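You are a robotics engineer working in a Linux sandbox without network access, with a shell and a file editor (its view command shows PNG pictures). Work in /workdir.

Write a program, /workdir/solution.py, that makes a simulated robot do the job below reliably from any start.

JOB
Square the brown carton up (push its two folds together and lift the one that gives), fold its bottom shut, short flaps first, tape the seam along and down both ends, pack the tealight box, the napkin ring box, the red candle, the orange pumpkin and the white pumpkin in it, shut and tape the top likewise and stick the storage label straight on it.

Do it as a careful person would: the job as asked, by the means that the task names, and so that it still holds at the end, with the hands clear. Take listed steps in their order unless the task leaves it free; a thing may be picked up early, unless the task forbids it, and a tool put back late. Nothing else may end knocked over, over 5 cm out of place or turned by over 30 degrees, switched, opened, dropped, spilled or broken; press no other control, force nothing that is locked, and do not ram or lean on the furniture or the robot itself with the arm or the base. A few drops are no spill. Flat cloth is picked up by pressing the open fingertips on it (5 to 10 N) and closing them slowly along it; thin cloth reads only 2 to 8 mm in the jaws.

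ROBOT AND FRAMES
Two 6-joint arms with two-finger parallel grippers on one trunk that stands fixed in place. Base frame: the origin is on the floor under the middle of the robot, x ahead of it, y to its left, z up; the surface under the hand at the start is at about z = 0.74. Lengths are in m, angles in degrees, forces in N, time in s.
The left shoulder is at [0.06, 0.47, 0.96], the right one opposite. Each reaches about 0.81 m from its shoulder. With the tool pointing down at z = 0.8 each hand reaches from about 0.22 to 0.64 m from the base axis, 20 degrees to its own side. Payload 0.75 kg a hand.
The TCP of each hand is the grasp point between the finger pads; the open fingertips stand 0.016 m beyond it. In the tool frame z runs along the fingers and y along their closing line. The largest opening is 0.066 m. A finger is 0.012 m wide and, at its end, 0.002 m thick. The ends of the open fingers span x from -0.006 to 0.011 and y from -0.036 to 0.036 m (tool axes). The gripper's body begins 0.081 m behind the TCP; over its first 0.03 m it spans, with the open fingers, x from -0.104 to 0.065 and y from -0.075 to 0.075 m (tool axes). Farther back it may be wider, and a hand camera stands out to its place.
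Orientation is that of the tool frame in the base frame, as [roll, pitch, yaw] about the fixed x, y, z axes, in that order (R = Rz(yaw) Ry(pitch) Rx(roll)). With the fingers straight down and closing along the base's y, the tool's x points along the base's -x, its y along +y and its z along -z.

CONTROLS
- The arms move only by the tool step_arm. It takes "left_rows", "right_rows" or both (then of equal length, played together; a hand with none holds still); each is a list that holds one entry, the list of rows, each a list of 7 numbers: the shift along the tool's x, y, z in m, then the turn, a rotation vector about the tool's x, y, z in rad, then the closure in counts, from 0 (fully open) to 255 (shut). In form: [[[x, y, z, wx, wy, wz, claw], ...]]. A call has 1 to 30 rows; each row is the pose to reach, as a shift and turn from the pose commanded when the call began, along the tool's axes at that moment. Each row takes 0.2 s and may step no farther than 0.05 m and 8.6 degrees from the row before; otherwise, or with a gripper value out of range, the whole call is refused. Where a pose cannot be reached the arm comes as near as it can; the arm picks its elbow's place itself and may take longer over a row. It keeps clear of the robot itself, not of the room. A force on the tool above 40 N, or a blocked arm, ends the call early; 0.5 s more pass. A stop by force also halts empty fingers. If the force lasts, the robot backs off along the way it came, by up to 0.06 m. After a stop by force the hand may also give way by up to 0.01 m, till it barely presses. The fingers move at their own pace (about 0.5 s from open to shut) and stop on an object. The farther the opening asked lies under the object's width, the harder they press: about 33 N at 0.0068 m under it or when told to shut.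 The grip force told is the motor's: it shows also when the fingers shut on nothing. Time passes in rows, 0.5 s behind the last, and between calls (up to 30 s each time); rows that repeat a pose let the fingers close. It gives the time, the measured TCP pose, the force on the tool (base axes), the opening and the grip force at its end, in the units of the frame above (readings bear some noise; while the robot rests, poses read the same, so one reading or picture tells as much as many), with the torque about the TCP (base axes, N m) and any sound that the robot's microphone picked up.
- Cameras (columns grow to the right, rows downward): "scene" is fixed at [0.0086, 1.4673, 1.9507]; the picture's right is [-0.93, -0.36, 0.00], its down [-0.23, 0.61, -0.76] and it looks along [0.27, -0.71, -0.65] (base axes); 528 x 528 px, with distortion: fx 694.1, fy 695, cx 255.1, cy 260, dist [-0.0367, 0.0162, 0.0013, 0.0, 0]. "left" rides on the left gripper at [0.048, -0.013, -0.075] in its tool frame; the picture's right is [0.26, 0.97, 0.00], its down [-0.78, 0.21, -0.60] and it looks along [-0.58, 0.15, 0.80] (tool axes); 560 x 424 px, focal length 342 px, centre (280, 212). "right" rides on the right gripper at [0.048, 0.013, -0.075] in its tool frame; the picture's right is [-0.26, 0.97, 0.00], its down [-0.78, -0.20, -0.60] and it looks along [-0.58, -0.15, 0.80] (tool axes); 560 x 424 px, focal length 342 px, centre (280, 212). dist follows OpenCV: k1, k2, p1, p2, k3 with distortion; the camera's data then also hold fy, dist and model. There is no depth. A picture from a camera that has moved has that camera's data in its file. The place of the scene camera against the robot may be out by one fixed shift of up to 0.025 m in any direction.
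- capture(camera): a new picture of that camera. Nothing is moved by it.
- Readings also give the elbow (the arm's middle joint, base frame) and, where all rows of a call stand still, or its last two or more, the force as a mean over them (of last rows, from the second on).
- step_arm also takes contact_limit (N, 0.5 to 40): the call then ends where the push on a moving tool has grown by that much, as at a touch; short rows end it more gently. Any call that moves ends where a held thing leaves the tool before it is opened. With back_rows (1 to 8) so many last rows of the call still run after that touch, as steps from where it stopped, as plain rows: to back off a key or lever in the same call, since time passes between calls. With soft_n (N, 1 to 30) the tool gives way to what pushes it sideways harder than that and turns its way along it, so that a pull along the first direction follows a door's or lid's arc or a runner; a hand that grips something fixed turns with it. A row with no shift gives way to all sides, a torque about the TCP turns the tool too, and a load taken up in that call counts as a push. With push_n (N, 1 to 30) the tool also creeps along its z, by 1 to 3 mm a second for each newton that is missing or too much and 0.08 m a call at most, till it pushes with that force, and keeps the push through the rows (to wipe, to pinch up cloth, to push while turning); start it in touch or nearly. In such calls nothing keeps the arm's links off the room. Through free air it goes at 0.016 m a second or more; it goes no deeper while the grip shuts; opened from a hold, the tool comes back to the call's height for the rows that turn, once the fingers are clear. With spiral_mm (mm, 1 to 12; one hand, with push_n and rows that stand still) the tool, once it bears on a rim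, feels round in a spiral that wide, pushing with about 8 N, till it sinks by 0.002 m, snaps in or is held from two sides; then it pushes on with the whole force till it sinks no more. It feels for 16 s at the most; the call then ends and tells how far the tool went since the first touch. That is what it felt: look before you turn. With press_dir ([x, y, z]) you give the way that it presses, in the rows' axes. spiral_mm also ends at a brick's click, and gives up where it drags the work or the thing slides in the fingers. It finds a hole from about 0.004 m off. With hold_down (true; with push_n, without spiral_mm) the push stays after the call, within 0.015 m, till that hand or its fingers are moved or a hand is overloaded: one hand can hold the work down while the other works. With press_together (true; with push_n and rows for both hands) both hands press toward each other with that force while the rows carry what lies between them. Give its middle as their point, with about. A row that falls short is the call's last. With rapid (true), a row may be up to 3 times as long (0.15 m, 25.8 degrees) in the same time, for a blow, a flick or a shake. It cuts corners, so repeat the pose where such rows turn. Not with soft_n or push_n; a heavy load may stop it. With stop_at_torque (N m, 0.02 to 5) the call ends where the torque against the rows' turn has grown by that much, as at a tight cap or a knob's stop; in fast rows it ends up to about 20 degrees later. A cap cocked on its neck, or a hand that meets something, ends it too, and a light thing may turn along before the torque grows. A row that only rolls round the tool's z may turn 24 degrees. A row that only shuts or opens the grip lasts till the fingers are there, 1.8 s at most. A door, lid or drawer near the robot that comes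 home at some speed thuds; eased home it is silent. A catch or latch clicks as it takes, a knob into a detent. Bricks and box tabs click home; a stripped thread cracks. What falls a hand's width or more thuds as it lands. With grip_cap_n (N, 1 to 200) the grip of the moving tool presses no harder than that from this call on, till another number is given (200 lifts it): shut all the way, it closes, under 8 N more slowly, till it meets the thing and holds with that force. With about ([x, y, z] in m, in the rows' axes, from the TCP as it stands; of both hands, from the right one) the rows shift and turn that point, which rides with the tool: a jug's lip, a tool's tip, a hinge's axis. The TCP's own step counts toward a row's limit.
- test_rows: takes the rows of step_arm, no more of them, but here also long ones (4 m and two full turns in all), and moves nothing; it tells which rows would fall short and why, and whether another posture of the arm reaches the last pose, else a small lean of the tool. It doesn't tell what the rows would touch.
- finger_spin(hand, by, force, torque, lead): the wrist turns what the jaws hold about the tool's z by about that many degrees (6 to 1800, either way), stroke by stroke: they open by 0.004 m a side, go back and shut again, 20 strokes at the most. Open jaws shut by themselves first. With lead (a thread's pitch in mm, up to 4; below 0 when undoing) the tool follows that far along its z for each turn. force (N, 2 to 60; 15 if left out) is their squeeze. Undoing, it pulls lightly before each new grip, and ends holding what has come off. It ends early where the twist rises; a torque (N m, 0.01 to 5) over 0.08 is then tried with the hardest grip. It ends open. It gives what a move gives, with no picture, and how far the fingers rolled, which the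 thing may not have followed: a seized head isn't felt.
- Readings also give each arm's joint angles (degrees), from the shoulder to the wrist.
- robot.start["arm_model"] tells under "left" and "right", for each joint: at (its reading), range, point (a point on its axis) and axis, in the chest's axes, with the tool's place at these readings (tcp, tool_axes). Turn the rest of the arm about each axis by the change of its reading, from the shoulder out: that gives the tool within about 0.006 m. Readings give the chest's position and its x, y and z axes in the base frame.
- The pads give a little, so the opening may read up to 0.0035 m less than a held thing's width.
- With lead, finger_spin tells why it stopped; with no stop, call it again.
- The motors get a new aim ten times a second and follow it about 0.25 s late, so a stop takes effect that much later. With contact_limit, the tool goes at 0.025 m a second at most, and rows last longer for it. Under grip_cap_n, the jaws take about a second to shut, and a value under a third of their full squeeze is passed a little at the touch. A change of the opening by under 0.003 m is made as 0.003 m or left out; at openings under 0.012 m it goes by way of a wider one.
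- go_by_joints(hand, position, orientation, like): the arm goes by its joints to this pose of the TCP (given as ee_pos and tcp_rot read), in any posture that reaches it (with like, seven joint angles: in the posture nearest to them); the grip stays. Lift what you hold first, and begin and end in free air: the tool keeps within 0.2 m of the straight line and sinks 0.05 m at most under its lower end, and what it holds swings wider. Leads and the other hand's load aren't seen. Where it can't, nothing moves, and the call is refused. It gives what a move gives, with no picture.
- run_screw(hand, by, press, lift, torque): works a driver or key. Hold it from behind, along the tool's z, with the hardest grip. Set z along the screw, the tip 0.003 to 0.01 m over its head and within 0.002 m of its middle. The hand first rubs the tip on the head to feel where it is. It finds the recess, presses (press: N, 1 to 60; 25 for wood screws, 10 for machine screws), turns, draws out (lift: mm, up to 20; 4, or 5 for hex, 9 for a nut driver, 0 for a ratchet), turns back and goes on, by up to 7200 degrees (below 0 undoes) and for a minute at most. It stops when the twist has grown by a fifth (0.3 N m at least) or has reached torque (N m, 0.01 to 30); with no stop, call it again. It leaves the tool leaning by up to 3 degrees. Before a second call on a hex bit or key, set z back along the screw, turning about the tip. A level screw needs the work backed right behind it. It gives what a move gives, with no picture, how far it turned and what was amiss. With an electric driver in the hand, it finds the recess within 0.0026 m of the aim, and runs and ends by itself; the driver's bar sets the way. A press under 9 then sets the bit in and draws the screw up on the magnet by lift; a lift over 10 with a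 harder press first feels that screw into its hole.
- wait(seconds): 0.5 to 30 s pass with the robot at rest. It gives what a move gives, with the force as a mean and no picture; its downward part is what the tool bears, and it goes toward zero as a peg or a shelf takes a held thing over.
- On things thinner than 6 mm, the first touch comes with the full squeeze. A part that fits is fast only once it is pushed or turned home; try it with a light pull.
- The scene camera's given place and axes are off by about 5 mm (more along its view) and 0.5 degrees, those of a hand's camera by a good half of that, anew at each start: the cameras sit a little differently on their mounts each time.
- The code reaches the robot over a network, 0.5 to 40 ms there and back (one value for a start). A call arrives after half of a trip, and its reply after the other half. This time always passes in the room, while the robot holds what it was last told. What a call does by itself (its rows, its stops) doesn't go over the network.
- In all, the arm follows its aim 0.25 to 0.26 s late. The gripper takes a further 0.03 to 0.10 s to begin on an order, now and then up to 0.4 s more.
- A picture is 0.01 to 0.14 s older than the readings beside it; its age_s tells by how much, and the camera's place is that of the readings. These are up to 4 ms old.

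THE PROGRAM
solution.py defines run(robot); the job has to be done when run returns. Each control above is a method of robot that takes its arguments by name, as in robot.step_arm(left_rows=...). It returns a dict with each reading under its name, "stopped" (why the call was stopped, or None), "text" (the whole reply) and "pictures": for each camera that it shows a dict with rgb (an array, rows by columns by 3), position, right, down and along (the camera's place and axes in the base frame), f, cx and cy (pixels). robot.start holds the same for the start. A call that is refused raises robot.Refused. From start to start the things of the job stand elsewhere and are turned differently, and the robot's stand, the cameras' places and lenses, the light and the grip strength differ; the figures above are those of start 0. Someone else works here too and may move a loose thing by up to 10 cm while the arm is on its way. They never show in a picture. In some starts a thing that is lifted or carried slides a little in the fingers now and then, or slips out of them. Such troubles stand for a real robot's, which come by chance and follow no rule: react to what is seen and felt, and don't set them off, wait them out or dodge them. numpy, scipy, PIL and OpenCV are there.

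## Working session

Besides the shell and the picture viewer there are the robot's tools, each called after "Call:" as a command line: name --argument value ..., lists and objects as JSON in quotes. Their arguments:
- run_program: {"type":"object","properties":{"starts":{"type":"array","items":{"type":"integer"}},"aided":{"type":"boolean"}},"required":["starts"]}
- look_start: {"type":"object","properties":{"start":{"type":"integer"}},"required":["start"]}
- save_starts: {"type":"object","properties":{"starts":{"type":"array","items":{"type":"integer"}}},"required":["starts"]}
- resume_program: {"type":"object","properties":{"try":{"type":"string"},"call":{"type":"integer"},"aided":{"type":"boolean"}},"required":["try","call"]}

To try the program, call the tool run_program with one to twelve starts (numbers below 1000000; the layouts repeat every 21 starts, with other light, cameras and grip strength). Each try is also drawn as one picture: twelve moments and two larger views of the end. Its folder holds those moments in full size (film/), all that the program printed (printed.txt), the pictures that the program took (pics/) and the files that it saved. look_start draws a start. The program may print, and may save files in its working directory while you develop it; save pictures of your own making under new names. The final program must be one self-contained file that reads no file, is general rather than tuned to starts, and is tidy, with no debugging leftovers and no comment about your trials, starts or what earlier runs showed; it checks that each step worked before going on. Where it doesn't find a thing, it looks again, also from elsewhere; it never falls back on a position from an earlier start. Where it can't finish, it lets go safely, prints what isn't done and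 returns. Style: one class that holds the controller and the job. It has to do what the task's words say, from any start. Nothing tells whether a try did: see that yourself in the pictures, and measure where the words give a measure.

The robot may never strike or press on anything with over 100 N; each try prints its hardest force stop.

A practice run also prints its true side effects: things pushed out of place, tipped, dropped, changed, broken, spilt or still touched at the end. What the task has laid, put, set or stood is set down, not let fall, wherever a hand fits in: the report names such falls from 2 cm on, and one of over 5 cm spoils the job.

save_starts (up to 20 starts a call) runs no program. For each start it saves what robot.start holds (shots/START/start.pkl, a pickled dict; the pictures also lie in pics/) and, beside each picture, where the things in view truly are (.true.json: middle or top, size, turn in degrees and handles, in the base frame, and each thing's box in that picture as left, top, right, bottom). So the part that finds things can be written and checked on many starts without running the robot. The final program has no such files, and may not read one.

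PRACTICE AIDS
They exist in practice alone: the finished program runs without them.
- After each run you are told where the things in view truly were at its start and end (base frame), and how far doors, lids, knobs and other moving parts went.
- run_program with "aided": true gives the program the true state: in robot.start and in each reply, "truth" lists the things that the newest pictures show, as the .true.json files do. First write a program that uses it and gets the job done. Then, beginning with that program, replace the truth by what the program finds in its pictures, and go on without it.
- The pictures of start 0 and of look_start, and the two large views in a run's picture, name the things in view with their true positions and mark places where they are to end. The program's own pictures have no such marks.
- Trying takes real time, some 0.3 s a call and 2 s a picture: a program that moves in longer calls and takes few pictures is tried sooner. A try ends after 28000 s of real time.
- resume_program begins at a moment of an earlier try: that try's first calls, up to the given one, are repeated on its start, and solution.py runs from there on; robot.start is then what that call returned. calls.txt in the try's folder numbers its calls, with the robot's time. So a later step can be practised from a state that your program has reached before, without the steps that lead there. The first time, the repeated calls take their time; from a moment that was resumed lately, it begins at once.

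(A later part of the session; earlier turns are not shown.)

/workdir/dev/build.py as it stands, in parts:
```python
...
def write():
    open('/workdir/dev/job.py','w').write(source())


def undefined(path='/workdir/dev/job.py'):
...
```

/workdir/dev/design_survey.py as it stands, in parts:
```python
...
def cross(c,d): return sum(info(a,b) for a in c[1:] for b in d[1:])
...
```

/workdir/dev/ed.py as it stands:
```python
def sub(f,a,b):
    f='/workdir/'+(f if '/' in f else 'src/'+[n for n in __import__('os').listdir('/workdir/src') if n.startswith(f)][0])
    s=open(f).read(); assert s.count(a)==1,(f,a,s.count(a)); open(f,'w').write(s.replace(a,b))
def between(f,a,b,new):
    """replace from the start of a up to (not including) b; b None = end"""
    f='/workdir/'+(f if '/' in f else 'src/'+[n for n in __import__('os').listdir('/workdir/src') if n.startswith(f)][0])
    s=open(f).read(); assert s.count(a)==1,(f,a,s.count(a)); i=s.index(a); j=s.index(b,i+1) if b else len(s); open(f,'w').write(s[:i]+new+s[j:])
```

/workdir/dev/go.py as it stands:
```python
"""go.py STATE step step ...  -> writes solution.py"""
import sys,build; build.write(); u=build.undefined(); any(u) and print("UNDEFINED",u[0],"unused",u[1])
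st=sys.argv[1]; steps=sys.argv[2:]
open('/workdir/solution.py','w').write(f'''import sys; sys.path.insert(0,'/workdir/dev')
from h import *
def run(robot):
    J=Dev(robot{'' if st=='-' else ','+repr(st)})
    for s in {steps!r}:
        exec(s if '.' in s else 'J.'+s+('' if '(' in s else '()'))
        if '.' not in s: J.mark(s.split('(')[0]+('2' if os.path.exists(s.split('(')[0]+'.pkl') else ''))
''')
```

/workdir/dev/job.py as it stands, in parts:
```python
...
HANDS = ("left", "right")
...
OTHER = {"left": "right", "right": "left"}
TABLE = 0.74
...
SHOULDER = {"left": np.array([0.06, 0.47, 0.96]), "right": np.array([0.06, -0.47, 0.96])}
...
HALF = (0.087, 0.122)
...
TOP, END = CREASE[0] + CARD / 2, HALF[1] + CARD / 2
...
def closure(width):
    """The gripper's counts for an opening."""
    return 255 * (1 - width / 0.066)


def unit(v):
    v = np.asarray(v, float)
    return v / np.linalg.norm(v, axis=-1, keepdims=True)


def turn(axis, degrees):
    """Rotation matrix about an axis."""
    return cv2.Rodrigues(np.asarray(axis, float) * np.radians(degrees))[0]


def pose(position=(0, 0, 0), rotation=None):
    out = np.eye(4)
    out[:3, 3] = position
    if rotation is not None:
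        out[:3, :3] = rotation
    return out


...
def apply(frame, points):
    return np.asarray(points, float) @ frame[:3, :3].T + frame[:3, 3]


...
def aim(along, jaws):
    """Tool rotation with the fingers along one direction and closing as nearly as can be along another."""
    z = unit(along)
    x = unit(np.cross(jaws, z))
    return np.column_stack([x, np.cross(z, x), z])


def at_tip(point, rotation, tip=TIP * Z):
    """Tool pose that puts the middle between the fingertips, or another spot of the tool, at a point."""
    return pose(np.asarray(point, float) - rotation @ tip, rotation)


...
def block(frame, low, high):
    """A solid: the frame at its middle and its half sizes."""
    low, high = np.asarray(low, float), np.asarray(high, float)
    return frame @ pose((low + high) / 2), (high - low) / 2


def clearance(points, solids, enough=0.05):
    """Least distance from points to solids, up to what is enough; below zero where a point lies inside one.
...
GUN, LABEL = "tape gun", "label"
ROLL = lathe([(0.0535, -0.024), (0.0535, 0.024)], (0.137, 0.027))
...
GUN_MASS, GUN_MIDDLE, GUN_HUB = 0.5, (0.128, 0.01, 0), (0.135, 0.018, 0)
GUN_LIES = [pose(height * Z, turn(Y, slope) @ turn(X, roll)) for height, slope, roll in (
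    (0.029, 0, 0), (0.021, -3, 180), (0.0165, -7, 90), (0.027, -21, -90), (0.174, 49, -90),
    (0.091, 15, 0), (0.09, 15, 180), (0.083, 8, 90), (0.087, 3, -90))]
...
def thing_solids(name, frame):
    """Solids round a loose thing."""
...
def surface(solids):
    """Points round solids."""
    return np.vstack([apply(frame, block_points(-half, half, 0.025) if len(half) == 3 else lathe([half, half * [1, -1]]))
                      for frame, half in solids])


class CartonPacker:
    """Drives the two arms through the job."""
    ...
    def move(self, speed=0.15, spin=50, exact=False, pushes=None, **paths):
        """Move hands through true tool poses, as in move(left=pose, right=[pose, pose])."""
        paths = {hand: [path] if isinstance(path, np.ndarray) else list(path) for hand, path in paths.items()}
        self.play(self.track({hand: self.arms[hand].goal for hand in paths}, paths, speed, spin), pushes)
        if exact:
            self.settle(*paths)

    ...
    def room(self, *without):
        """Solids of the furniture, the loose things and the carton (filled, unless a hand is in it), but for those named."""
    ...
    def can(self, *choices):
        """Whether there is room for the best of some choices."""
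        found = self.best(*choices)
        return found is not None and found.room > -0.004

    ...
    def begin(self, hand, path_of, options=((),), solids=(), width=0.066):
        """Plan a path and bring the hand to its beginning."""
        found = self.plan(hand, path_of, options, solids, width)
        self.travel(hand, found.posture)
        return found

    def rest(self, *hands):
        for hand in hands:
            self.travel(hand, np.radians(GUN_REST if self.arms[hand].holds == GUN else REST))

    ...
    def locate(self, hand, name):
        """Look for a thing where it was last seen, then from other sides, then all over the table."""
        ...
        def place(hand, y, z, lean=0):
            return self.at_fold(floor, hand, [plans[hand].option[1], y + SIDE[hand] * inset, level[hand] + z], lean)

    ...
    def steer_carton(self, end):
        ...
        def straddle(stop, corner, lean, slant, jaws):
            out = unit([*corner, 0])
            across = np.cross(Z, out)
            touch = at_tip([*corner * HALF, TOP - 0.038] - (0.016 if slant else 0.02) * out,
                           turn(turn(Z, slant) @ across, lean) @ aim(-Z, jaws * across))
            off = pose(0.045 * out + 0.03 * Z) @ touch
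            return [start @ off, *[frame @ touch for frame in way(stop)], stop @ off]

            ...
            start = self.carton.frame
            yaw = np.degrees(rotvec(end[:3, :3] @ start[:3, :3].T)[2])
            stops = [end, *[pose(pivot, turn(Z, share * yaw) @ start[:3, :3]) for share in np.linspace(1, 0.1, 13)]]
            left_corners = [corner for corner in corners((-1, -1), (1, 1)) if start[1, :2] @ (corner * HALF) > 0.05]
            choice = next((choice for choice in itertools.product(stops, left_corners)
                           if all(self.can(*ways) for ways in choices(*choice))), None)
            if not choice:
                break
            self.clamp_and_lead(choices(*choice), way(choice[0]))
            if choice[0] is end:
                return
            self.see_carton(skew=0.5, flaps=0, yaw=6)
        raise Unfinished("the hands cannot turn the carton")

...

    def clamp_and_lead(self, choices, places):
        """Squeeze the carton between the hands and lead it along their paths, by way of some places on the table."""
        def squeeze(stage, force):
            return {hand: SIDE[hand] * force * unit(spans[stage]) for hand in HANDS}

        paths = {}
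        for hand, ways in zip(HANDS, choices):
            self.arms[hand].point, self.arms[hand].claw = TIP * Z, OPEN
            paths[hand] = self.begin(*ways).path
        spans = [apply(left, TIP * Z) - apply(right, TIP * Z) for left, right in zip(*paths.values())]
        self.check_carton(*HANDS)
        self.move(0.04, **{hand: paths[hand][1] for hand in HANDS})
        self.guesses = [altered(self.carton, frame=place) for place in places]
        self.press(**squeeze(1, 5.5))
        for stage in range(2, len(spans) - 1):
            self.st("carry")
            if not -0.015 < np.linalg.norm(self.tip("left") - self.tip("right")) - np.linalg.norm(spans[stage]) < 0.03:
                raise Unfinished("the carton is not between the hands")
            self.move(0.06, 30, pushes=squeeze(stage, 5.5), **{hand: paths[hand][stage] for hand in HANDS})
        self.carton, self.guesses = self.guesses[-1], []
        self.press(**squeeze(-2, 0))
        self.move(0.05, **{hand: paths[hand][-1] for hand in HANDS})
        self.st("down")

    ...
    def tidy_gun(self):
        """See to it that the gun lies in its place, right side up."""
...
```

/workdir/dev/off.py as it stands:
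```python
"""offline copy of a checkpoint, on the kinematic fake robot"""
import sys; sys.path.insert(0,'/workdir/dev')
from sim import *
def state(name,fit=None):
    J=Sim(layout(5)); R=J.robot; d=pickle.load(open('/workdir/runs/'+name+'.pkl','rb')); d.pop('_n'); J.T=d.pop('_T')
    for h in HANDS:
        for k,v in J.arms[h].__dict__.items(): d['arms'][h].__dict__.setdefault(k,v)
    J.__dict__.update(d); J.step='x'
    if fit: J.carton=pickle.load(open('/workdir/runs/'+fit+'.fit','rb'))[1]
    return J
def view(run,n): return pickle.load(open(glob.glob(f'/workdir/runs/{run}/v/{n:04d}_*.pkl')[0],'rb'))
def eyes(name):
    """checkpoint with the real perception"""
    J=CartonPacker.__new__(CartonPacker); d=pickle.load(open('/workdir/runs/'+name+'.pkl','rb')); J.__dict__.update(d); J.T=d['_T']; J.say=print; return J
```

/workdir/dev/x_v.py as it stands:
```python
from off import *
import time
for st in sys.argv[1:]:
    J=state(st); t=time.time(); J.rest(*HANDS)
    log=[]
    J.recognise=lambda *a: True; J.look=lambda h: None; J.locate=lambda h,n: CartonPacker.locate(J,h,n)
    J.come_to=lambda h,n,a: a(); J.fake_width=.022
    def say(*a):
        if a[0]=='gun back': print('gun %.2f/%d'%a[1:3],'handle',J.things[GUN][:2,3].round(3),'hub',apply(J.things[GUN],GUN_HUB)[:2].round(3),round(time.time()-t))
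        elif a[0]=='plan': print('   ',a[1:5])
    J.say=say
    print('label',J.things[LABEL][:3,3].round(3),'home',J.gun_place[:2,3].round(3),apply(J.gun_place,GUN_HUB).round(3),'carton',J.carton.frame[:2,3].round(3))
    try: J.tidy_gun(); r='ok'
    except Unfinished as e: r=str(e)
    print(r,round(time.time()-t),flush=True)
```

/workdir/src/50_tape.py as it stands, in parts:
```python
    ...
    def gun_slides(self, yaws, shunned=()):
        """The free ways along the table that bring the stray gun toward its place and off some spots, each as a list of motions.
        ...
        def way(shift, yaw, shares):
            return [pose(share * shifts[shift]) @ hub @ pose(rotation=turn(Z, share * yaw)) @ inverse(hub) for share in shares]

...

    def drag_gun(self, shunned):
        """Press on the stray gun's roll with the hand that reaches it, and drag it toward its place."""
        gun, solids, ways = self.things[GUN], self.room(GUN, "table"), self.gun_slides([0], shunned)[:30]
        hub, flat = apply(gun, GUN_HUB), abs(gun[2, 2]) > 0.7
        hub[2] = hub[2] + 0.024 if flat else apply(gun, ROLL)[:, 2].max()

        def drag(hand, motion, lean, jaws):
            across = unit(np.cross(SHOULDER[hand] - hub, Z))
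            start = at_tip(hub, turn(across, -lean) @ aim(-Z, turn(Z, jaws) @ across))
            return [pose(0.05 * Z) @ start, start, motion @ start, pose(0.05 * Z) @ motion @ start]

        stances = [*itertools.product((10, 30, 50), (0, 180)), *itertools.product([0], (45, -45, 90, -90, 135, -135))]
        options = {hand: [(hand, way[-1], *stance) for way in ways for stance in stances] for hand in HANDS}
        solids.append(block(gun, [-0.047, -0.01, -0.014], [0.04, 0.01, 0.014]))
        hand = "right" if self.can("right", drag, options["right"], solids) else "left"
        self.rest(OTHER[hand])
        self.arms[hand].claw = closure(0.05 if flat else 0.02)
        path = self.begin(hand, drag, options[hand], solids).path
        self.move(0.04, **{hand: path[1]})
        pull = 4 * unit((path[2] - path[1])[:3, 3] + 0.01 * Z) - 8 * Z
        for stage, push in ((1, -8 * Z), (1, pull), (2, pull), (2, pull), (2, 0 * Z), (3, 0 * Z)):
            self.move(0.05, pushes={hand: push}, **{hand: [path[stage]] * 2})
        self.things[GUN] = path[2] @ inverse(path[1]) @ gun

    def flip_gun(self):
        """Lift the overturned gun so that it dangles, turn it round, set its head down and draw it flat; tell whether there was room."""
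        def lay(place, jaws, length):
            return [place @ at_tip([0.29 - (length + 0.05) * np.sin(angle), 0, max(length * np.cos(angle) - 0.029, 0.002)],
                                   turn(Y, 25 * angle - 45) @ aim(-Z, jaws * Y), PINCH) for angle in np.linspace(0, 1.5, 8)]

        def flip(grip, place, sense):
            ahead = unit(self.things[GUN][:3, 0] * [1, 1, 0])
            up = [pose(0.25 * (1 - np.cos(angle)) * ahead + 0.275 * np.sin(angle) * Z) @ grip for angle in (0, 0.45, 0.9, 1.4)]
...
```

```bash
cd /workdir/dev; cat > _e.py <<'E'
from ed import *
between('50','    def drag_gun(self, shunned):','    def flip_gun(self):','''    def drag_gun(self, shunned):
        """Press on the stray gun's roll with the hand that reaches it, and drag it toward its place."""
        gun, solids, ways = self.things[GUN], self.room(GUN, "table"), self.gun_slides([0], shunned)
        hub, flat = apply(gun, GUN_HUB), abs(gun[2, 2]) > 0.7
        hub[2] = hub[2] + 0.024 if flat else apply(gun, ROLL)[:, 2].max()

        def drag(hand, motion, leans, jaws):
            across = unit(np.cross(SHOULDER[hand] - hub, Z))
            start, end = (at_tip(hub, turn(across, -lean) @ aim(-Z, turn(Z, jaws) @ across)) for lean in leans)
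            return [pose(0.05 * Z) @ start, start, motion @ end, pose(0.05 * Z) @ motion @ end]

        stances = [*itertools.product([(10, 10), (30, 30), (40, 25), (50, 30), (60, 45), (50, 50)], (0, 180)),
                   *itertools.product([(0, 0)], (45, -45, 90, -90, 135, -135))]
        solids.append(block(gun, [-0.047, -0.01, -0.014], [0.04, 0.01, 0.014]))
        for count, hand in itertools.product((6, 30), ("right", "left")):
            choices = hand, drag, [(hand, way[-1], *stance) for way in ways[:count] for stance in stances], solids
            if self.can(*choices):
                break
        self.rest(OTHER[hand])
        self.arms[hand].claw = closure(0.05 if flat else 0.02)
        plan = self.begin(*choices)
        self.move(0.04, **{hand: plan.path[1]})
        pull = 4 * unit(plan.option[1][:3, 3] + 0.01 * Z) - 8 * Z
        for stage, push in ((1, -8 * Z), (1, pull), (2, pull), (2, pull), (2, 0 * Z), (3, 0 * Z)):
            self.move(0.05, pushes={hand: push}, **{hand: [plan.path[stage]] * 2})
        self.things[GUN] = plan.option[1] @ gun

''')
sub('40','''touch = at_tip([*corner * HALF, TOP - 0.038] - (0.016 if slant else 0.02) * out,
                           turn(turn(Z, slant) @ across, lean) @ aim(-Z, jaws * across))''','''touch = at_tip([*corner * HALF, TOP - 0.038] - 0.02 * out, turn(turn(Z, slant) @ across, lean) @ aim(-Z, jaws * across))''')
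sub('40','self.clamp_and_lead(choices(*choice), way(choice[0]))','self.clamp_and_lead(choices(*choice), way(choice[0]), 0.03)')
sub('40','def clamp_and_lead(self, choices, places):','def clamp_and_lead(self, choices, places, play=0.015):')
sub('40','if not -0.015 < np.linalg.norm','if not -play < np.linalg.norm')
E
python3 _e.py; cat ed.py; grep -n "def drag_gun" -B3 -A3 ../src/50_tape.py; grep -n "def flip_gun" -B4 -A2 ../src/50_tape.py; grep -n "carry" ../runs/114_start78/log.txt | sed -n 20,50p | cut -c1-220; grep -h -E "straddle" ../runs/11[124]_start*/log.txt | grep -v "left straddle \[[0-9]*, [0-9]*\]" | head -30
```

```text
def sub(f,a,b):
    f='/workdir/'+(f if '/' in f else 'src/'+[n for n in __import__('os').listdir('/workdir/src') if n.startswith(f)][0])
    s=open(f).read(); assert s.count(a)==1,(f,a,s.count(a)); open(f,'w').write(s.replace(a,b))
def between(f,a,b,new):
    """replace from the start of a up to (not including) b; b None = end"""
    f='/workdir/'+(f if '/' in f else 'src/'+[n for n in __import__('os').listdir('/workdir/src') if n.startswith(f)][0])
    s=open(f).read(); assert s.count(a)==1,(f,a,s.count(a)); i=s.index(a); j=s.index(b,i+1) if b else len(s); open(f,'w').write(s[:i]+new+s[j:])
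160-            self.move(**{hand: plan.path[-1]})
161-        return bool(plan)
162-
163:    def drag_gun(self, shunned):
164-        """Press on the stray gun's roll with the hand that reaches it, and drag it toward its place."""
165-        gun, solids, ways = self.things[GUN], self.room(GUN, "table"), self.gun_slides([0], shunned)
166-        hub, flat = apply(gun, GUN_HUB), abs(gun[2, 2]) > 0.7
186-        for stage, push in ((1, -8 * Z), (1, pull), (2, pull), (2, pull), (2, 0 * Z), (3, 0 * Z)):
187-            self.move(0.05, pushes={hand: push}, **{hand: [plan.path[stage]] * 2})
188-        self.things[GUN] = plan.option[1] @ gun
189-
190:    def flip_gun(self):
191-        """Lift the overturned gun so that it dangles, turn it round, set its head down and draw it flat; tell whether there was room."""
192-        def lay(place, jaws, length):
439:[917 1599s] carry btf=90.1 ftf=90.2 ltf=89.9 rtf=89.9 rw=89.8 C(365 90 797 y5 t90) |l e-8,-8,3 F3.3,2.5,0 w65.9 |r e3,6,1 F-2.0,-0.6,-6 w65.9
449:[944 1671s] carry btf=90.1 ftf=90.2 ltf=89.9 rtf=89.9 rw=89.8 C(362 89 797 y4 t90) |l e-8,-7,2 F2.9,3.0,-3 w65.9 |r e3,5,1 F-2.6,-1.4,-4 w65.9
459:[974 1719s] carry btf=90.1 ftf=90.1 ltf=89.9 rtf=89.9 rw=89.8 C(360 88 798 y4 t90) |l e-8,-7,3 F2.3,3.6,-2 w65.9 |r e4,4,3 F-3.0,-2.0,-7 w65.9
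469:[1002 1766s] carry btf=90.1 ftf=90.1 ltf=89.8 rtf=89.8 rw=89.8 C(359 89 797 y4 t90) |l e-7,-7,3 F3.4,2.7,0 w65.9 |r e4,3,0 F-2.5,-1.6,-2 w65.9
479:[1031 1840s] carry btf=90.0 ftf=90.1 ltf=89.8 rtf=89.8 rw=89.8 C(356 89 797 y4 t90) |l e-8,-6,-1 F3.5,2.9,0 w65.9 |r e3,4,1 F-2.9,-2.1,-1 w65.9
[811 1379s] plan left straddle [array([-1., -1.]), 25, 0, -1] 27
[812 1383s] plan right straddle [array([1., 1.]), 25, -45, 1] 50
[839 1419s] plan left straddle [array([-1.,  1.]), 25, 0, -1] 50
[841 1440s] plan right straddle [array([ 1., -1.]), 25, -45, -1] 22
[870 1480s] plan left straddle [array([-1.,  1.]), 25, 0, -1] 50
[871 1513s] plan right straddle [array([ 1., -1.]), 25, -45, -1] 22
[899 1555s] plan left straddle [array([-1.,  1.]), 25, 0, -1] 50
[900 1588s] plan right straddle [array([ 1., -1.]), 25, -45, -1] 20
[926 1627s] plan left straddle [array([-1.,  1.]), 25, 0, -1] 50
[927 1660s] plan right straddle [array([ 1., -1.]), 25, -45, -1] 19
[956 1703s] plan left straddle [array([-1.,  1.]), 25, 0, -1] 50
[957 1736s] plan right straddle [array([ 1., -1.]), 25, -45, -1] 17
[990 1783s] plan left straddle [array([-1.,  1.]), 25, 0, -1] 50
[991 1815s] plan right straddle [array([ 1., -1.]), 25, -45, 1] 50
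[849 1437s] plan left straddle [array([-1., -1.]), 25, 45, 1] 50
[850 1440s] plan right straddle [array([1., 1.]), 25, 0, -1] 32
[876 1476s] plan left straddle [array([ 1., -1.]), 40, 45, 1] 39
[877 1493s] plan right straddle [array([-1.,  1.]), 25, 0, -1] 22
[902 1530s] plan left straddle [array([1., 1.]), 25, 0, 1] 35
[903 1546s] plan right straddle [array([-1., -1.]), 25, 0, 1] 50
[1041 1777s] plan left straddle [array([1., 1.]), 25, 0, 1] 50
[1042 1782s] plan right straddle [array([-1., -1.]), 25, 0, 1] 50
[820 1343s] plan left straddle [array([1., 1.]), 25, 0, 1] 50
[821 1347s] plan right straddle [array([-1., -1.]), 25, 0, 1] 50
[621 1013s] plan left straddle [array([1., 1.]), 25, 0, 1] 50
[622 1016s] plan right straddle [array([-1., -1.]), 25, 0, 1] 46
[591 975s] plan left straddle [array([1., 1.]), 25, 0, 1] 50
[592 978s] plan right straddle [array([-1., -1.]), 25, 0, 1] 40
[826 1415s] plan left straddle [array([-1., -1.]), 25, 0, -1] 33
[827 1419s] plan right straddle [array([1., 1.]), 25, -45, 1] 49
```

```bash
cd /workdir; for f in runs/11[124]_start*/log.txt; do grep -q "plan right straddle" $f && { echo $f; grep -A4 "plan right straddle" $f | grep -E "plan right straddle|carry" | sed -E 's/[a-z]+=[-0-9.]+ //g' | cut -c1-150 | head -12; }; done
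```

```text
runs/111_start59/log.txt
[812 1383s] plan right straddle [array([1., 1.]), 25, -45, 1] 50
[820 1392s] carry C(500 -83 797 y-65 t90) |l e-2,-2,1 F1.4,3.8,-3 w66.0 |r e1,2,0 F0.5,-4.6,-0 w66.0
[821 1394s] carry C(482 -40 798 y-52 t90) |l e2,0,0 F0.9,3.5,-7 w66.0 |r e-2,3,0 F3.4,-2.6,-1 w66.0
[822 1395s] carry C(458 -1 797 y-38 t90) |l e3,0,0 F-3.1,7.2,16 w66.0 |r e-1,3,1 F4.0,-2.9,-6 w66.0
[841 1440s] plan right straddle [array([ 1., -1.]), 25, -45, -1] 22
[849 1448s] carry C(368 87 797 y4 t90) |l e-7,-9,-1 F3.9,2.1,-1 w66.0 |r e4,2,1 F-2.8,-2.3,-4 w66.0
[871 1513s] plan right straddle [array([ 1., -1.]), 25, -45, -1] 22
[878 1522s] carry C(368 86 797 y3 t90) |l e-9,-7,-1 F3.2,2.9,-1 w66.0 |r e2,3,4 F-2.8,-1.4,-8 w66.0
[900 1588s] plan right straddle [array([ 1., -1.]), 25, -45, -1] 20
[905 1595s] carry C(366 86 797 y3 t90) |l e-9,-7,-1 F4.3,1.6,-4 w66.0 |r e3,4,2 F-3.4,-2.5,-5 w66.0
[927 1660s] plan right straddle [array([ 1., -1.]), 25, -45, -1] 19
[935 1670s] carry C(365 87 797 y2 t90) |l e-8,-6,-2 F4.1,2.1,-1 w66.0 |r e4,3,0 F-2.9,-1.8,-3 w66.0
runs/112_start55/log.txt
[850 1440s] plan right straddle [array([1., 1.]), 25, 0, -1] 32
[858 1449s] carry C(514 41 797 y-51 t90) |l e-1,-5,2 F2.4,2.0,-9 w66.0 |r e-1,5,-1 F1.8,-3.4,-5 w66.0
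[859 1451s] carry C(504 22 797 y-63 t90) |l e-8,-11,1 F2.6,1.0,-6 w66.0 |r e3,-1,-2 F-0.0,-5.2,3 w66.0
[860 1452s] carry C(495 5 797 y-78 t90) |l e-10,-9,1 F2.0,2.8,-2 w66.0 |r e6,-3,-1 F1.9,-2.2,-5 w66.0
[877 1493s] plan right straddle [array([-1.,  1.]), 25, 0, -1] 22
[882 1503s] carry C(460 -33 797 y-109 t90) |l e-2,-5,1 F-2.2,5.6,-4 w66.0 |r e-4,8,2 F0.4,-4.5,-2 w66.0
[883 1504s] carry C(449 -54 797 y-122 t90) |l e-7,-9,0 F7.0,-4.2,14 w66.0 |r e-2,4,1 F0.4,-3.9,-8 w66.0
[884 1506s] carry C(438 -71 798 y-136 t90) |l e-7,-9,0 F1.6,2.9,3 w66.0 |r e1,2,1 F0.4,-2.9,-7 w66.0
[903 1546s] plan right straddle [array([-1., -1.]), 25, 0, 1] 50
[912 1559s] carry C(359 -91 797 y166 t90) |l e0,-4,1 F-12.9,18.3,41 w66.0 |r e-2,1,-2 F3.6,-4.1,-2 w66.0
[913 1561s] carry C(363 -87 797 y153 t90) |l e-1,-1,0 F1.3,-2.4,-8 w66.0 |r e-4,3,-2 F1.7,-4.6,-6 w66.0
[914 1562s] carry C(370 -81 797 y142 t90) |l e-3,0,-1 F1.4,-0.4,-9 w66.0 |r e-3,5,-2 F1.2,-4.1,-9 w66.0
runs/114_start65/log.txt
[821 1347s] plan right straddle [array([-1., -1.]), 25, 0, 1] 50
[827 1353s] carry C(468 20 797 y-53 t90) |l e0,-3,0 F0.4,4.8,-4 w66.0 |r e2,1,-1 F1.4,-4.7,2 w66.0
[828 1354s] carry C(484 1 797 y-57 t90) |l e-2,-3,0 F1.1,3.5,-5 w66.0 |r e-1,1,-1 F1.0,-3.9,-6 w66.0
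runs/114_start77/log.txt
[622 1016s] plan right straddle [array([-1., -1.]), 25, 0, 1] 46
[629 1024s] carry C(452 16 797 y-52 t90) |l e-1,-4,0 F0.2,3.7,-11 w66.0 |r e0,1,-1 F0.1,-5.6,-5 w66.0
[630 1025s] carry C(477 -36 797 y-59 t90) |l e-3,-5,-1 F1.1,3.4,-0 w66.0 |r e0,1,0 F-0.9,-5.5,-2 w66.0
runs/114_start78/log.txt
[592 978s] plan right straddle [array([-1., -1.]), 25, 0, 1] 40
[600 986s] carry C(447 22 797 y-52 t90) |l e1,-3,1 F0.1,4.7,-3 w65.9 |r e1,2,2 F1.3,-3.8,-3 w65.9
[601 988s] carry C(471 -23 797 y-58 t90) |l e-2,-3,1 F1.2,3.7,-6 w65.9 |r e0,3,2 F0.5,-3.2,-8 w65.9
[827 1419s] plan right straddle [array([1., 1.]), 25, -45, 1] 49
[835 1428s] carry C(495 -70 797 y-64 t90) |l e-3,-6,3 F1.3,3.5,-2 w65.9 |r e1,6,2 F-1.8,-4.9,4 w65.9
[836 1429s] carry C(477 -29 797 y-51 t90) |l e0,-4,2 F0.3,3.6,-7 w65.9 |r e-2,6,1 F2.0,-2.6,-1 w65.9
[837 1431s] carry C(454 9 797 y-36 t90) |l e1,-3,2 F-1.2,3.7,6 w65.9 |r e-4,7,2 F3.0,-2.4,-5 w65.9
[856 1475s] plan right straddle [array([ 1., -1.]), 25, -45, -1] 34
[861 1480s] carry C(369 91 797 y7 t90) |l e-8,-7,-2 F3.3,2.7,-1 w65.9 |r e3,3,1 F-2.6,-1.9,-5 w65.9
[883 1518s] plan right straddle [array([ 1., -1.]), 25, -45, -1] 31
[888 1526s] carry C(367 91 797 y6 t90) |l e-9,-8,-1 F3.4,2.6,0 w65.9 |r e2,6,1 F-2.1,-0.5,-7 w65.9
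[910 1590s] plan right straddle [array([ 1., -1.]), 25, -45, -1] 28
runs/114_start79/log.txt
[886 1641s] plan right straddle [array([-1., -1.]), 25, 0, 1] 23
[893 1648s] carry C(400 78 797 y-46 t90) |l e1,-2,0 F-0.1,2.9,-3 w66.0 |r e0,3,1 F0.8,-5.1,1 w66.0
[894 1650s] carry C(412 94 797 y-49 t90) |l e-4,-4,0 F1.4,-0.5,-13 w66.0 |r e-1,1,1 F-0.2,-6.2,8 w66.0
```

```bash
cd /workdir/dev; cat > _e.py <<'E'
from ed import *
sub('40','TOP - 0.038] - 0.02 * out,','TOP - 0.038] - 0.022 * out,')
E
python3 _e.py; python3 -c "import build; build.write(); print(build.undefined())"
cat > x_far.py <<'E'
from off import *
import time
rng=np.random.default_rng(int(sys.argv[1]))
for s in sys.argv[2:]:
  for st in ('fold_long_flaps',):
    if not os.path.exists(f'/workdir/runs/114_start{s}/{st}.pkl'): continue
    for k in range(5):
        J=state(f'114_start{s}/{st}'); J.gun_place=J.things[GUN]; J.gun_out=True; t=time.time(); J.rest(*HANDS)
        while True:
            lie=rng.choice([0,0,1,1,2,3]); c=np.array([rng.uniform(.35,.82),rng.uniform(-.85,-.1),TABLE]); f=pose(c,turn(Z,rng.uniform(0,360)))@pose([-.128,0,0])@GUN_LIES[lie]
            if clearance(surface(thing_solids(GUN,f)),J.room(GUN,'table'))>0 and c[0]>J.table_edge+.03 and (c[0]>.62 or c[1]<-.68): break
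        J.things[GUN]=f; log=[]
        J.recognise=lambda *a: True; J.look=lambda h: None; J.locate=lambda h,n: CartonPacker.locate(J,h,n)
        J.come_to=lambda h,n,a: a(); J.fake_width=.022
        def drag(sh,J=J):
            g=J.things[GUN].copy(); CartonPacker.drag_gun(J,sh); d=(J.things[GUN]-g)[:3,3]; n=np.linalg.norm(d)
            J.things[GUN]=pose(-d/max(n,1e-6)*min(n*.5,.022))@J.things[GUN]
        J.drag_gun=drag
        J.say=lambda *a: log.append('%.2f/%d'%a[1:3] if a[0]=='gun back' else f'{a[1][0]}{a[2]}:{a[4]}' if a[0]=='plan' else '')
        try: J.tidy_gun(); r='ok'
        except Unfinished as e: r=str(e)
        print(s,lie,c[:2].round(2),'yaw %d'%np.degrees(np.arctan2(f[1,0],f[0,0])),'L',J.things[LABEL][:2,3].round(2),*[l for l in log if l][:17],r,round(time.time()-t),flush=True)
E
nproc; (timeout 560 python3 x_far.py 1 74 75 > /tmp/f1.txt 2>&1 &  timeout 560 python3 x_far.py 2 76 77 > /tmp/f2.txt 2>&1 & timeout 560 python3 x_v.py 114_start74/trouble8 > /tmp/f3.txt 2>&1; wait); cat /tmp/f3.txt /tmp/f1.txt /tmp/f2.txt
```

```text
([], [])
2
label [ 0.661 -0.34   0.815] home [ 0.33  -0.424] [ 0.453 -0.367  0.771] carton [ 0.381 -0.037]
gun 0.39/41 handle [ 0.727 -0.678] hub [ 0.783 -0.554] 1
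    ('right', 'drag', ['right', (40, 25), 0], 46)
gun 0.24/41 handle [ 0.547 -0.678] hub [ 0.603 -0.554] 6
    ('right', 'pinch', [(0, -1, 0)], 23)
gun 0.00/13 handle [ 0.319 -0.392] hub [ 0.453 -0.367] 9
ok 9
74 1 [ 0.8  -0.74] yaw -18 L [ 0.66 -0.34] 0.51/179 rpinch:16 0.02/104 rpinch:23 0.00/0 ok 7
74 0 [ 0.61 -0.83] yaw -88 L [ 0.66 -0.34] 0.48/105 rpinch:19 0.00/19 rpinch:23 0.00/0 ok 6
74 0 [ 0.56 -0.75] yaw 145 L [ 0.66 -0.34] 0.40/128 rdrag:50 0.02/128 rpinch:19 0.00/1 ok 5
74 2 [ 0.81 -0.46] yaw 41 L [ 0.66 -0.34] 0.37/94 rpinch:8 0.17/5 rpinch:23 0.00/20 rpinch:23 0.00/0 ok 18
74 2 [ 0.73 -0.71] yaw 29 L [ 0.66 -0.34] 0.43/91 rpinch:10 0.04/107 rpinch:23 0.00/2 ok 19
75 0 [ 0.75 -0.19] yaw 169 L [ 0.69 -0.42] 0.42/166 rdrag:50 0.29/166 rdrag:50 0.20/166 rpinch:21 0.00/1 ok 14
75 3 [ 0.48 -0.84] yaw -127 L [ 0.69 -0.42] 0.33/160 rpinch:15 0.07/19 rpinch:23 0.00/0 ok 3
75 0 [ 0.74 -0.64] yaw 77 L [ 0.69 -0.42] 0.30/74 rdrag:50 0.17/74 rpinch:23 0.00/0 ok 5
75 2 [ 0.65 -0.25] yaw -13 L [ 0.69 -0.42] 0.32/90 rpinch:13 0.04/98 rpinch:23 0.00/1 ok 8
75 0 [ 0.63 -0.83] yaw -117 L [ 0.69 -0.42] 0.37/120 rpinch:13 0.00/0 ok 3
76 3 [ 0.65 -0.12] yaw -114 L [ 0.65 -0.37] 0.32/167 rdrag:23 0.17/167 rdrag:46 0.05/167 rpinch:15 0.19/85 rpinch:23 0.00/0 ok 29
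76 1 [ 0.53 -0.71] yaw 124 L [ 0.65 -0.37] 0.38/177 rpinch:16 0.15/70 rpinch:24 0.00/0 ok 2
76 1 [ 0.77 -0.27] yaw 114 L [ 0.65 -0.37] 0.36/177 rdrag:-3 0.35/177 rdrag:45 0.33/177 rdrag:42 0.31/177 rdrag:18 0.30/177 rpinch:11 0.25/92 rpinch:13 0.29/77 rpinch:13 0.10/7 rpinch:23 0.00/2 ok 47
76 1 [ 0.78 -0.5 ] yaw -110 L [ 0.65 -0.37] 0.38/177 rdrag:11 0.38/177 rdrag:30 0.38/177 rpinch:13 0.17/47 rpinch:23 0.00/22 rpinch:23 0.00/2 ok 19
76 2 [ 0.4 -0.7] yaw -41 L [ 0.65 -0.37] 0.36/105 rpinch:11 0.16/83 rpinch:23 0.00/1 ok 16
77 2 [ 0.6  -0.69] yaw 36 L [ 0.66 -0.32] 0.34/94 rpinch:11 0.04/132 rpinch:23 0.00/2 ok 20
77 1 [ 0.68 -0.51] yaw -36 L [ 0.66 -0.32] 0.27/178 rpinch:19 0.04/21 rpinch:23 0.00/1 ok 4
77 0 [ 0.74 -0.56] yaw -9 L [ 0.66 -0.32] 0.35/18 rpinch:23 0.00/1 ok 2
77 2 [ 0.71 -0.54] yaw 70 L [ 0.66 -0.32] 0.32/108 rdrag:50 0.20/108 rpinch:11 0.04/111 rpinch:23 0.00/1 ok 32
77 1 [ 0.43 -0.71] yaw -142 L [ 0.66 -0.32] 0.32/177 rpinch:17 0.08/35 rpinch:24 0.00/0 ok 2
```

```bash
cd /workdir/dev; grep -n "def go_on" -A16 h.py; grep -n "def __init__" -A16 h.py | head -40; grep -E "MARK|TROUBLE" ../runs/114_start78/log.txt | cut -c1-140 | sed -n 14,22p; grep -n "^TRIES" ../src/00_head.py
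```

```text
94:    def go_on(self,most=99):
95-        """work() without the steps already done"""
96-        A,k=self.attempt,[0]; d0=getattr(self,'done',0)
97-        def att(*a):
98-            k[0]+=1
99-            return True if k[0]<=d0 or k[0]>d0+most else A(*a)
100-        type(self).attempt,old=(lambda s,*a:att(*a)),type(self).attempt
101-        self.work(); type(self).attempt=old
102-    def plan(self,hand,path_of,options=((),),*a,**k): return super().plan(hand,path_of,getattr(self,'FORCE',{}).get(path_of.__name__,options),*a,**k)
103-    def snap(self,tag=''):
104-        p=self.robot.capture(camera='scene')['pictures']['scene']; cv2.imwrite(f'v/{self.robot.n:04d}_scene{tag}.jpg',p['rgb'][...,::-1])
105-    def st(self,tag='',hands='lr'):
106-        T=self.robot.T; F=self.robot.fresh
107-        a=' '.join(''.join(w[0] for w in n.split())+f'={T[n]["now"]:.1f}' for n in sorted(F) if 'now' in T[n] and abs(T[n]['now'])>0.6 and not('bottom' in n and abs(T[n]['now']-90)<.6) and n!='back wall' and not(n=='left wall' and 'right wall' in F))
108-        c=T['brown carton'] if 'brown carton' in F else None
109-        self.say(tag,a,'C(%d %d %d y%d t%d)'%(*np.round(np.array(c['centre'])*1e3),c['yaw'],c['tilt']) if c else '',*['|%s e%d,%d,%d F%.1f,%.1f,%.0f w%.1f'%(h[0],*np.round((self.tool(h)-self.goal(h))[:3,3]*1e3),*self.felt(h),self.arms[h].width*1e3) for h in HANDS if h[0] in hands])
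110-
7:    def __init__(s,r): s.r=r; s.n=0; s.start=r.start; s.Refused=r.Refused; s.T={}; s.fresh=set(); s.up(r.start)
8-    def up(s,x):
9-        s.fresh=set()
10-        for t in x.get('truth',[]) or []:
11-            n=t['name'].replace('brown carton ',''); s.T[n]=t; s.fresh.add(n)
12-    def __getattr__(s,k):
13-        f=getattr(s.r,k)
14-        def g(**a):
15-            x=f(**a); s.n+=1; s.up(x)
16-            extra=[l for l in x['text'].split('\n') if not l.startswith(('time:','left_','right_','chest','taken','stops so far','stopped in','heard: rip')) and 'joints allow' not in l]
17-            if x.get('stopped') or extra: [print(f'[{s.n}] !! {k}',x.get('stopped'),extra,file=f,flush=True) for f in (open('log.txt','a'),)]
18-            return x
19-        return g
20-class Dev(CartonPacker):
21:    def __init__(self,robot,state=None):
22-        if state is None: super().__init__(Proxy(robot))
23-        else:
24-            d=pickle.load(open(state if state[0]=='/' else '/workdir/runs/'+state+'.pkl','rb')); n=d.pop('_n'); T=d.pop('_T')
25-            self.__dict__.update(d); self.robot=Proxy(robot); self.robot.n=n; self.robot.T={**T,**self.robot.T}; self.heard=''
26-            fresh=CartonPacker(robot) if 'left_joint angles' in robot.start else None
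27-            for h in HANDS:
28-                for k,v in fresh.arms[h].__dict__.items(): self.arms[h].__dict__.setdefault(k,v)
29-            for k,v in fresh.__dict__.items(): self.__dict__.setdefault(k,v)
30-            if 'time' in robot.start: print('resumed',n,self.reply['time'],robot.start['time'])
31-        os.makedirs('v',exist_ok=True)
32-    def say(self,*a): print(f'[{self.robot.n} {self.reply["time"]:.0f}s]',*[round(float(x),4) if isinstance(x,(float,np.floating)) else x for x in a],flush=True,file=open('log.txt','a'))
33-    def note(self,reply):
34-        super().note(reply)
35-        with open('log.pk','ab') as f: pickle.dump({h:(self.robot.n,reply['time'],a.sent,a.read,a.goal,a.push,np.array(reply[h+'_force']),np.array(reply[h+'_moment']),a.width) for h,a in self.arms.items()},f)
36-        return reply
37-    def mark(self,name):
[521 851s] MARK pack_white
[549 902s] MARK fold_short_flaps2
[591 975s] MARK fold_long_flaps2
[813 1392s] TROUBLE 1 seal2 the tape does not cover the seam and both ends @ seal:2581 check_tape:2166
[815 1393s] MARK trouble1
[861 1480s] TROUBLE 2 seal2 the carton is not between the hands @ seal:2578 tape_seam:2063 arrange:1561 steer_carton:1595 clamp_and_lead:164
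[863 1481s] MARK trouble2
[888 1526s] TROUBLE 3 seal2 the carton is not between the hands @ seal:2578 tape_seam:2063 arrange:1561 steer_carton:1595 clamp_and_lead:164
[890 1527s] MARK trouble3
74:TRIES = 8
```

```bash
cd /workdir/dev; python3 go.py 114_start74/trouble2 'J.go_on(1)'; cat ../solution.py
```

```text
import sys; sys.path.insert(0,'/workdir/dev')
from h import *
def run(robot):
    J=Dev(robot,'114_start74/trouble2')
    for s in ['J.go_on(1)']:
        exec(s if '.' in s else 'J.'+s+('' if '(' in s else '()'))
        if '.' not in s: J.mark(s.split('(')[0]+('2' if os.path.exists(s.split('(')[0]+'.pkl') else ''))
```

Call:
resume_program --try "114_start74" --call 357 --aided true

```text
start 74: the program ran to its end; ended at 807 s after 105 calls; force stops 0; side effects: none; picture: runs/115_start74/film.png
truly, at the start (base frame, m): tealight box middle [0.656, 0.138, 0.758], turned 88.0 degrees; brown carton inside top [0.359, -0.003, 0.828], turned -84.0 degrees; napkin ring box middle [0.544, 0.237, 0.76], turned 60.0 degrees; red candle middle [0.441, 0.315, 0.761], turned -170.0 degrees; orange pumpkin middle [0.374, 0.185, 0.762], turned -168.0 degrees; white pumpkin middle [0.324, 0.282, 0.762], turned 1.0 degrees; storage label middle [0.658, -0.342, 0.815], turned -89.0 degrees; brown carton back wall middle [0.426, -0.167, 0.752], turned to 178.0 degrees (shut 90.0, open 0.0); brown carton back bottom flap middle [0.328, -0.177, 0.752], turned to 0.0 degrees (shut 90.0, open 0.0); brown carton back top flap middle [0.525, -0.156, 0.752], turned to 0.0 degrees (shut 90.0, open 0.0); brown carton front bottom flap middle [0.31, -0.008, 0.742], turned to 0.0 degrees (shut 90.0, open 0.0); brown carton left wall middle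 [0.405, 0.037, 0.749], turned to 2.0 degrees (shut 90.0, open 0.0); brown carton left bottom flap middle [0.31, 0.027, 0.749], turned to 0.0 degrees (shut 90.0, open 0.0); brown carton front top flap middle [0.507, 0.013, 0.742], turned to 0.0 degrees (shut 90.0, open 0.0); brown carton left top flap middle [0.499, 0.047, 0.749], turned to 0.0 degrees (shut 90.0, open 0.0); red tape gun middle [0.418, -0.378, 0.769], turned 17.0 degrees
truly, at the end (base frame, m): brown carton middle [0.309, -0.107, 0.881], turned -53.0 degrees; tealight box middle [0.656, 0.138, 0.758], turned 88.0 degrees; brown carton inside top [0.379, -0.055, 0.931], turned -53.0 degrees; napkin ring box middle [0.544, 0.237, 0.76], turned 60.0 degrees; red candle middle [0.441, 0.315, 0.761], turned -170.0 degrees; orange pumpkin middle [0.374, 0.185, 0.762], turned -168.0 degrees; white pumpkin middle [0.324, 0.282, 0.762], turned 1.0 degrees; storage label middle [0.658, -0.342, 0.815], turned -89.0 degrees; brown carton right bottom flap middle [0.428, -0.118, 0.933], turned to 90.0 degrees (shut 90.0, open 0.0); brown carton left bottom flap middle [0.332, 0.006, 0.933], turned to 90.0 degrees (shut 90.0, open 0.0); brown carton left wall middle [0.306, 0.041, 0.881], turned to 88.8 degrees (shut 90.0, open 0.0); brown carton right wall middle [0.453, -0.153, 0.881], turned to 88.8 degrees (shut 90.0, open 0.0); brown carton front bottom flap middle [0.344, -0.081, 0.937], turned to 90.2 degrees (shut 90.0, open 0.0); brown carton back bottom flap middle [0.416, -0.031, 0.937], turned to 90.3 degrees (shut 90.0, open 0.0); red tape gun middle [0.42, -0.38, 0.769], turned 15.0 degrees; brown carton left top flap middle [0.306, 0.041, 0.787], turned to -0.0 degrees (shut 90.0, open 0.0)
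truly, parts that move: brown carton back wall turns from 90 (shut) to 0 (open) degrees: 178 at the start, 45 to 178 on the way, 91.2 at the end; brown carton back bottom flap turns from 90 (shut) to 0 (open) degrees: 0 at the start, -0.1 to 90.3 on the way, 90.3 at the end; brown carton back top flap turns from 90 (shut) to 0 (open) degrees: 0 at the start, -0.1 to 4.3 on the way, 0.8 at the end; brown carton front bottom flap turns from 90 (shut) to 0 (open) degrees: 0 at the start, 0 to 90.3 on the way, 90.2 at the end; brown carton left wall turns from 90 (shut) to 0 (open) degrees: 2 at the start, 2 to 135 on the way, 88.8 at the end; brown carton left bottom flap turns from 90 (shut) to 0 (open) degrees: 0 at the start, 0 to 132.3 on the way, 90 at the end; brown carton front top flap turns from 90 (shut) to 0 (open) degrees: 0 at the start, -3.4 to 2.1 on the way, 0.6 at the end; brown carton left top flap turns from 90 (shut) to 0 (open) degrees: 0 at the start, 0 to 0 on the way, -0 at the end
resumed 357 596.7 596.7
The carton is packed, taped and labelled.
```

```bash
cd /workdir/dev; grep -E "MARK|TROUBLE|gun back|plan (right|left) (drag|pinch)" ../runs/115_start74/log.txt | cut -c1-150; python3 go.py 114_start78/trouble1 'J.go_on(4)'
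```

```text
[372 639s] gun back 0.3961 19.8875 [-0.3  0.   0.9]
[379 664s] TROUBLE 3 seal the right hand has no reach for its pinch @ seal:2582 return_gun:1876 tidy_gun:1892 steer_gun:1964 pinch_gun:1947 come_to:12
[381 666s] MARK trouble3
[401 709s] gun back 0.4317 38.8135 [0. 0. 1.]
[402 715s] plan right drag ['right', (40, 25), 0] 50
[415 735s] gun back 0.2427 40.0352 [0. 0. 1.]
[419 740s] plan right pinch [(0, -1, 0)] 26
[432 765s] gun back 0.006 21.028 [0. 0. 1.]
[436 770s] plan right pinch [(0, -1, 0)] 25
[449 789s] gun back 0.0045 1.8945 [0. 0. 1.]
[462 808s] MARK seal
```

Call:
resume_program --try "114_start78" --call 815 --aided true

```text
start 78: the program ran to its end; ended at 1744 s after 215 calls; force stops 1, the hardest at 40 N; side effects: none; picture: runs/116_start78/film.png
truly, at the start (base frame, m): brown carton middle [0.45, 0.085, 0.742], turned -90.0 degrees; tealight box middle [0.649, 0.204, 0.758], turned -11.0 degrees; brown carton inside top [0.4, 0.085, 0.828], turned -90.0 degrees; napkin ring box middle [0.511, 0.484, 0.76], turned -28.0 degrees; red candle middle [0.639, 0.375, 0.761], turned 73.0 degrees; orange pumpkin middle [0.489, 0.307, 0.762], turned -167.0 degrees; white pumpkin middle [0.638, 0.295, 0.762], turned 14.0 degrees; storage label middle [0.675, -0.34, 0.815], turned -90.0 degrees; brown carton back bottom flap middle [0.351, -0.085, 0.752], turned to 0.0 degrees (shut 90.0, open 0.0); brown carton right bottom flap middle [0.355, -0.12, 0.745], turned to -0.0 degrees (shut 90.0, open 0.0); brown carton front bottom flap middle [0.351, 0.085, 0.742], turned to 0.0 degrees (shut 90.0, open 0.0); brown carton left bottom flap middle [0.355, 0.12, 0.749], turned to 0.0 degrees (shut 90.0, open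 0.0); brown carton back wall middle [0.45, -0.085, 0.752], turned to 178.0 degrees (shut 90.0, open 0.0); brown carton right wall middle [0.45, -0.12, 0.745], turned to 2.0 degrees (shut 90.0, open 0.0); brown carton left wall middle [0.45, 0.12, 0.749], turned to 2.0 degrees (shut 90.0, open 0.0); brown carton back top flap middle [0.549, -0.085, 0.752], turned to 0.0 degrees (shut 90.0, open 0.0)
truly, at the end (base frame, m): brown carton middle [0.336, -0.141, 0.797], turned 112.0 degrees; storage label middle [0.458, -0.092, 0.855], turned 22.0 degrees; red tape gun middle [0.425, -0.366, 0.769], turned 4.0 degrees; brown carton left top flap middle [0.446, -0.181, 0.849], turned to 90.0 degrees (shut 90.0, open 0.0); brown carton left wall middle [0.462, -0.221, 0.797], turned to 89.8 degrees (shut 90.0, open 0.0); brown carton front top flap middle [0.376, -0.125, 0.853], turned to 90.2 degrees (shut 90.0, open 0.0); brown carton back top flap middle [0.456, -0.092, 0.853], turned to 90.3 degrees (shut 90.0, open 0.0); brown carton right top flap middle [0.386, -0.036, 0.849], turned to 90.0 degrees (shut 90.0, open 0.0)
truly, parts that move: brown carton back bottom flap turns from 90 (shut) to 0 (open) degrees: 0 at the start, 0 to 90.3 on the way, 90 at the end; brown carton right bottom flap turns from 90 (shut) to 0 (open) degrees: -0 at the start, -0 to 127.1 on the way, 89.7 at the end; brown carton front bottom flap turns from 90 (shut) to 0 (open) degrees: 0 at the start, 0 to 90.3 on the way, 90 at the end; brown carton left bottom flap turns from 90 (shut) to 0 (open) degrees: 0 at the start, -0.2 to 128.8 on the way, 89.7 at the end; brown carton back wall turns from 90 (shut) to 0 (open) degrees: 178 at the start, 45 to 178 on the way, 90.2 at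 the end; brown carton right wall turns from 90 (shut) to 0 (open) degrees: 2 at the start, 2 to 135 on the way, 89.8 at the end; brown carton left wall turns from 90 (shut) to 0 (open) degrees: 2 at the start, 2 to 135 on the way, 89.8 at the end; brown carton back top flap turns from 90 (shut) to 0 (open) degrees: 0 at the start, -2.5 to 90.3 on the way, 90.3 at the end
resumed 815 1393.0 1393.0
The carton is packed, taped and labelled.
```

```bash
cd /workdir/dev; grep -E "MARK|TROUBLE|gun back|straddle|carry|!!|\] tape" ../runs/116_start78/log.txt | sed -E 's/[a-z]+=[-0-9.]+ //g' | cut -c1-190; grep -E "see tape" ../runs/115_start74/log.txt | head -24 | cut -c1-100
```

```text
[815 1393s] plan left straddle [array([-1., -1.]), 25, 0, -1] 36
[816 1398s] plan right straddle [array([1., 1.]), 25, -45, 1] 50
[823 1408s] carry C(497 -69 797 y-64 t90) |l e1,-3,0 F1.4,4.4,-2 w65.9 |r e1,0,-1 F-1.5,-5.4,4 w65.9
[824 1410s] carry C(478 -26 798 y-51 t90) |l e0,0,-2 F1.3,3.0,-15 w65.9 |r e-2,3,0 F0.6,-3.5,0 w65.9
[825 1411s] carry C(454 10 797 y-36 t90) |l e0,-1,-3 F-1.2,4.1,3 w65.9 |r e-3,2,0 F4.8,-1.4,-12 w65.9
[826 1413s] carry C(428 41 797 y-22 t90) |l e1,-3,-3 F0.0,-0.5,-8 w65.9 |r e-2,0,0 F5.0,-2.1,-12 w65.9
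[827 1414s] carry C(399 70 797 y-7 t90) |l e2,0,-3 F1.3,-4.6,-15 w65.9 |r e-3,1,0 F3.8,-3.2,-1 w65.9
[842 1436s] plan left straddle [array([-1.,  1.]), 25, 0, -1] 50
[844 1455s] plan right straddle [array([ 1., -1.]), 25, -45, -1] 36
[851 1462s] carry C(370 93 797 y6 t90) |l e-6,-5,-2 F3.7,3.2,2 w65.9 |r e1,4,1 F-3.9,-2.8,-6 w65.9
[852 1464s] carry C(351 73 797 y20 t90) |l e-6,-5,-3 F1.5,4.9,-3 w65.9 |r e-5,8,0 F-2.4,-1.1,-4 w65.9
[853 1466s] carry C(338 49 798 y35 t89) |l e-2,-2,-1 F1.2,5.5,-2 w65.9 |r e-7,10,2 F-4.7,-4.8,10 w65.9
[854 1467s] carry C(325 15 797 y51 t90) |l e-1,-2,-3 F-0.4,6.0,8 w65.9 |r e-6,8,1 F6.8,4.8,-23 w65.9
[855 1469s] carry C(319 -22 797 y66 t90) |l e1,-1,-3 F-1.5,6.1,7 w65.9 |r e-9,7,1 F3.3,-0.4,-15 w65.9
[856 1470s] carry C(318 -61 798 y81 t90) |l e3,1,-2 F2.8,-1.7,-10 w65.9 |r e-9,6,0 F1.7,-2.8,-8 w65.9
[857 1472s] carry C(324 -102 798 y96 t90) |l e5,3,-2 F1.0,-1.9,-8 w65.9 |r e-8,5,0 F2.2,-3.1,-2 w65.9
[894 1549s] plan left straddle [45, 40] 50
[943] !! step_arm None ['heard: snap']
[953 1627s] gun back 0.0152 5.6334 [0. 0. 1.]
[965 1642s] tape   .   .   .  61  57  53  39  35  39  48  52  54  60  65  67   .   .   .
[965 1642s] tape   .   .   .  53  46  40  32  37  36  45  47  48  48  47  48   .   .   .
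[965 1642s] tape   .   .   .  50  51  56  57  58  55  56  57  56  58  55  56  66  69  58
[965 1642s] tape  31  28  26  25  23  19  20  26  25  24  27  29  24  25  34   .   .   .
[966 1643s] MARK seal
[1007 1708s] MARK lay_label
[1027 1738s] MARK smooth_label
[1030 1744s] MARK rest
[369 624s] see tape gun m1.12 q0.13 [-477.  238.    0.] y26
[369 624s] see tape gun m0.84 q0.34 [-287.  683.   -8.] y5
[369 624s] see tape gun m0.59 q0.13 [-452.  367.  -11.] y32
[369 624s] see tape gun m0.61 q0.16 [-451.  400.   -1.] y34
[369 624s] see tape gun m0.73 q0.24 [-93. 187. 145.] y1
[369 624s] see tape gun m1.21 q0.16 [-469.  232.   62.] y30
[369 624s] see tape gun m0.80 q0.39 [-307.  647.   69.] y6
[369 624s] see tape gun m0.68 q0.18 [-463.  359.   54.] y34
[369 624s] see tape gun m0.67 q0.17 [-446.  359.   58.] y34
[372 639s] see tape gun m0.76 q0.09 [-477.  243.    0.] y26
[372 639s] see tape gun m0.84 q0.32 [-295.  685.   -8.] y2
[372 639s] see tape gun m0.48 q0.19 [-135.  218.  -12.] y-0
[372 639s] see tape gun m0.59 q0.49 [-72.  49.  -1.] y-11
[372 639s] see tape gun m0.73 q0.24 [-92. 187. 145.] y0
[372 639s] see tape gun m1.06 q0.37 [-85.  65.  62.] y-35
[372 639s] see tape gun m0.80 q0.36 [-305.  650.   69.] y6
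[372 639s] see tape gun m0.48 q0.07 [-144.  242.   54.] y-24
[372 639s] see tape gun m0.54 q0.49 [-86.  53.  57.] y-10
[376 659s] see tape gun m1.59 q0.79 [-3. -4.  2.] y0
[379 664s] see tape gun m1.51 q0.72 [-0. -5.  0.] y1
[401 709s] see tape gun m1.67 q0.77 [-2. -5.  2.] y0
[415 735s] see tape gun m1.70 q0.78 [-2. -4.  3.] y0
[419 740s] see tape gun m1.70 q0.79 [-2. -4.  3.] y0
[421 744s] see tape gun m0.00 q0.68 [-3. -9.  3.] y1
```

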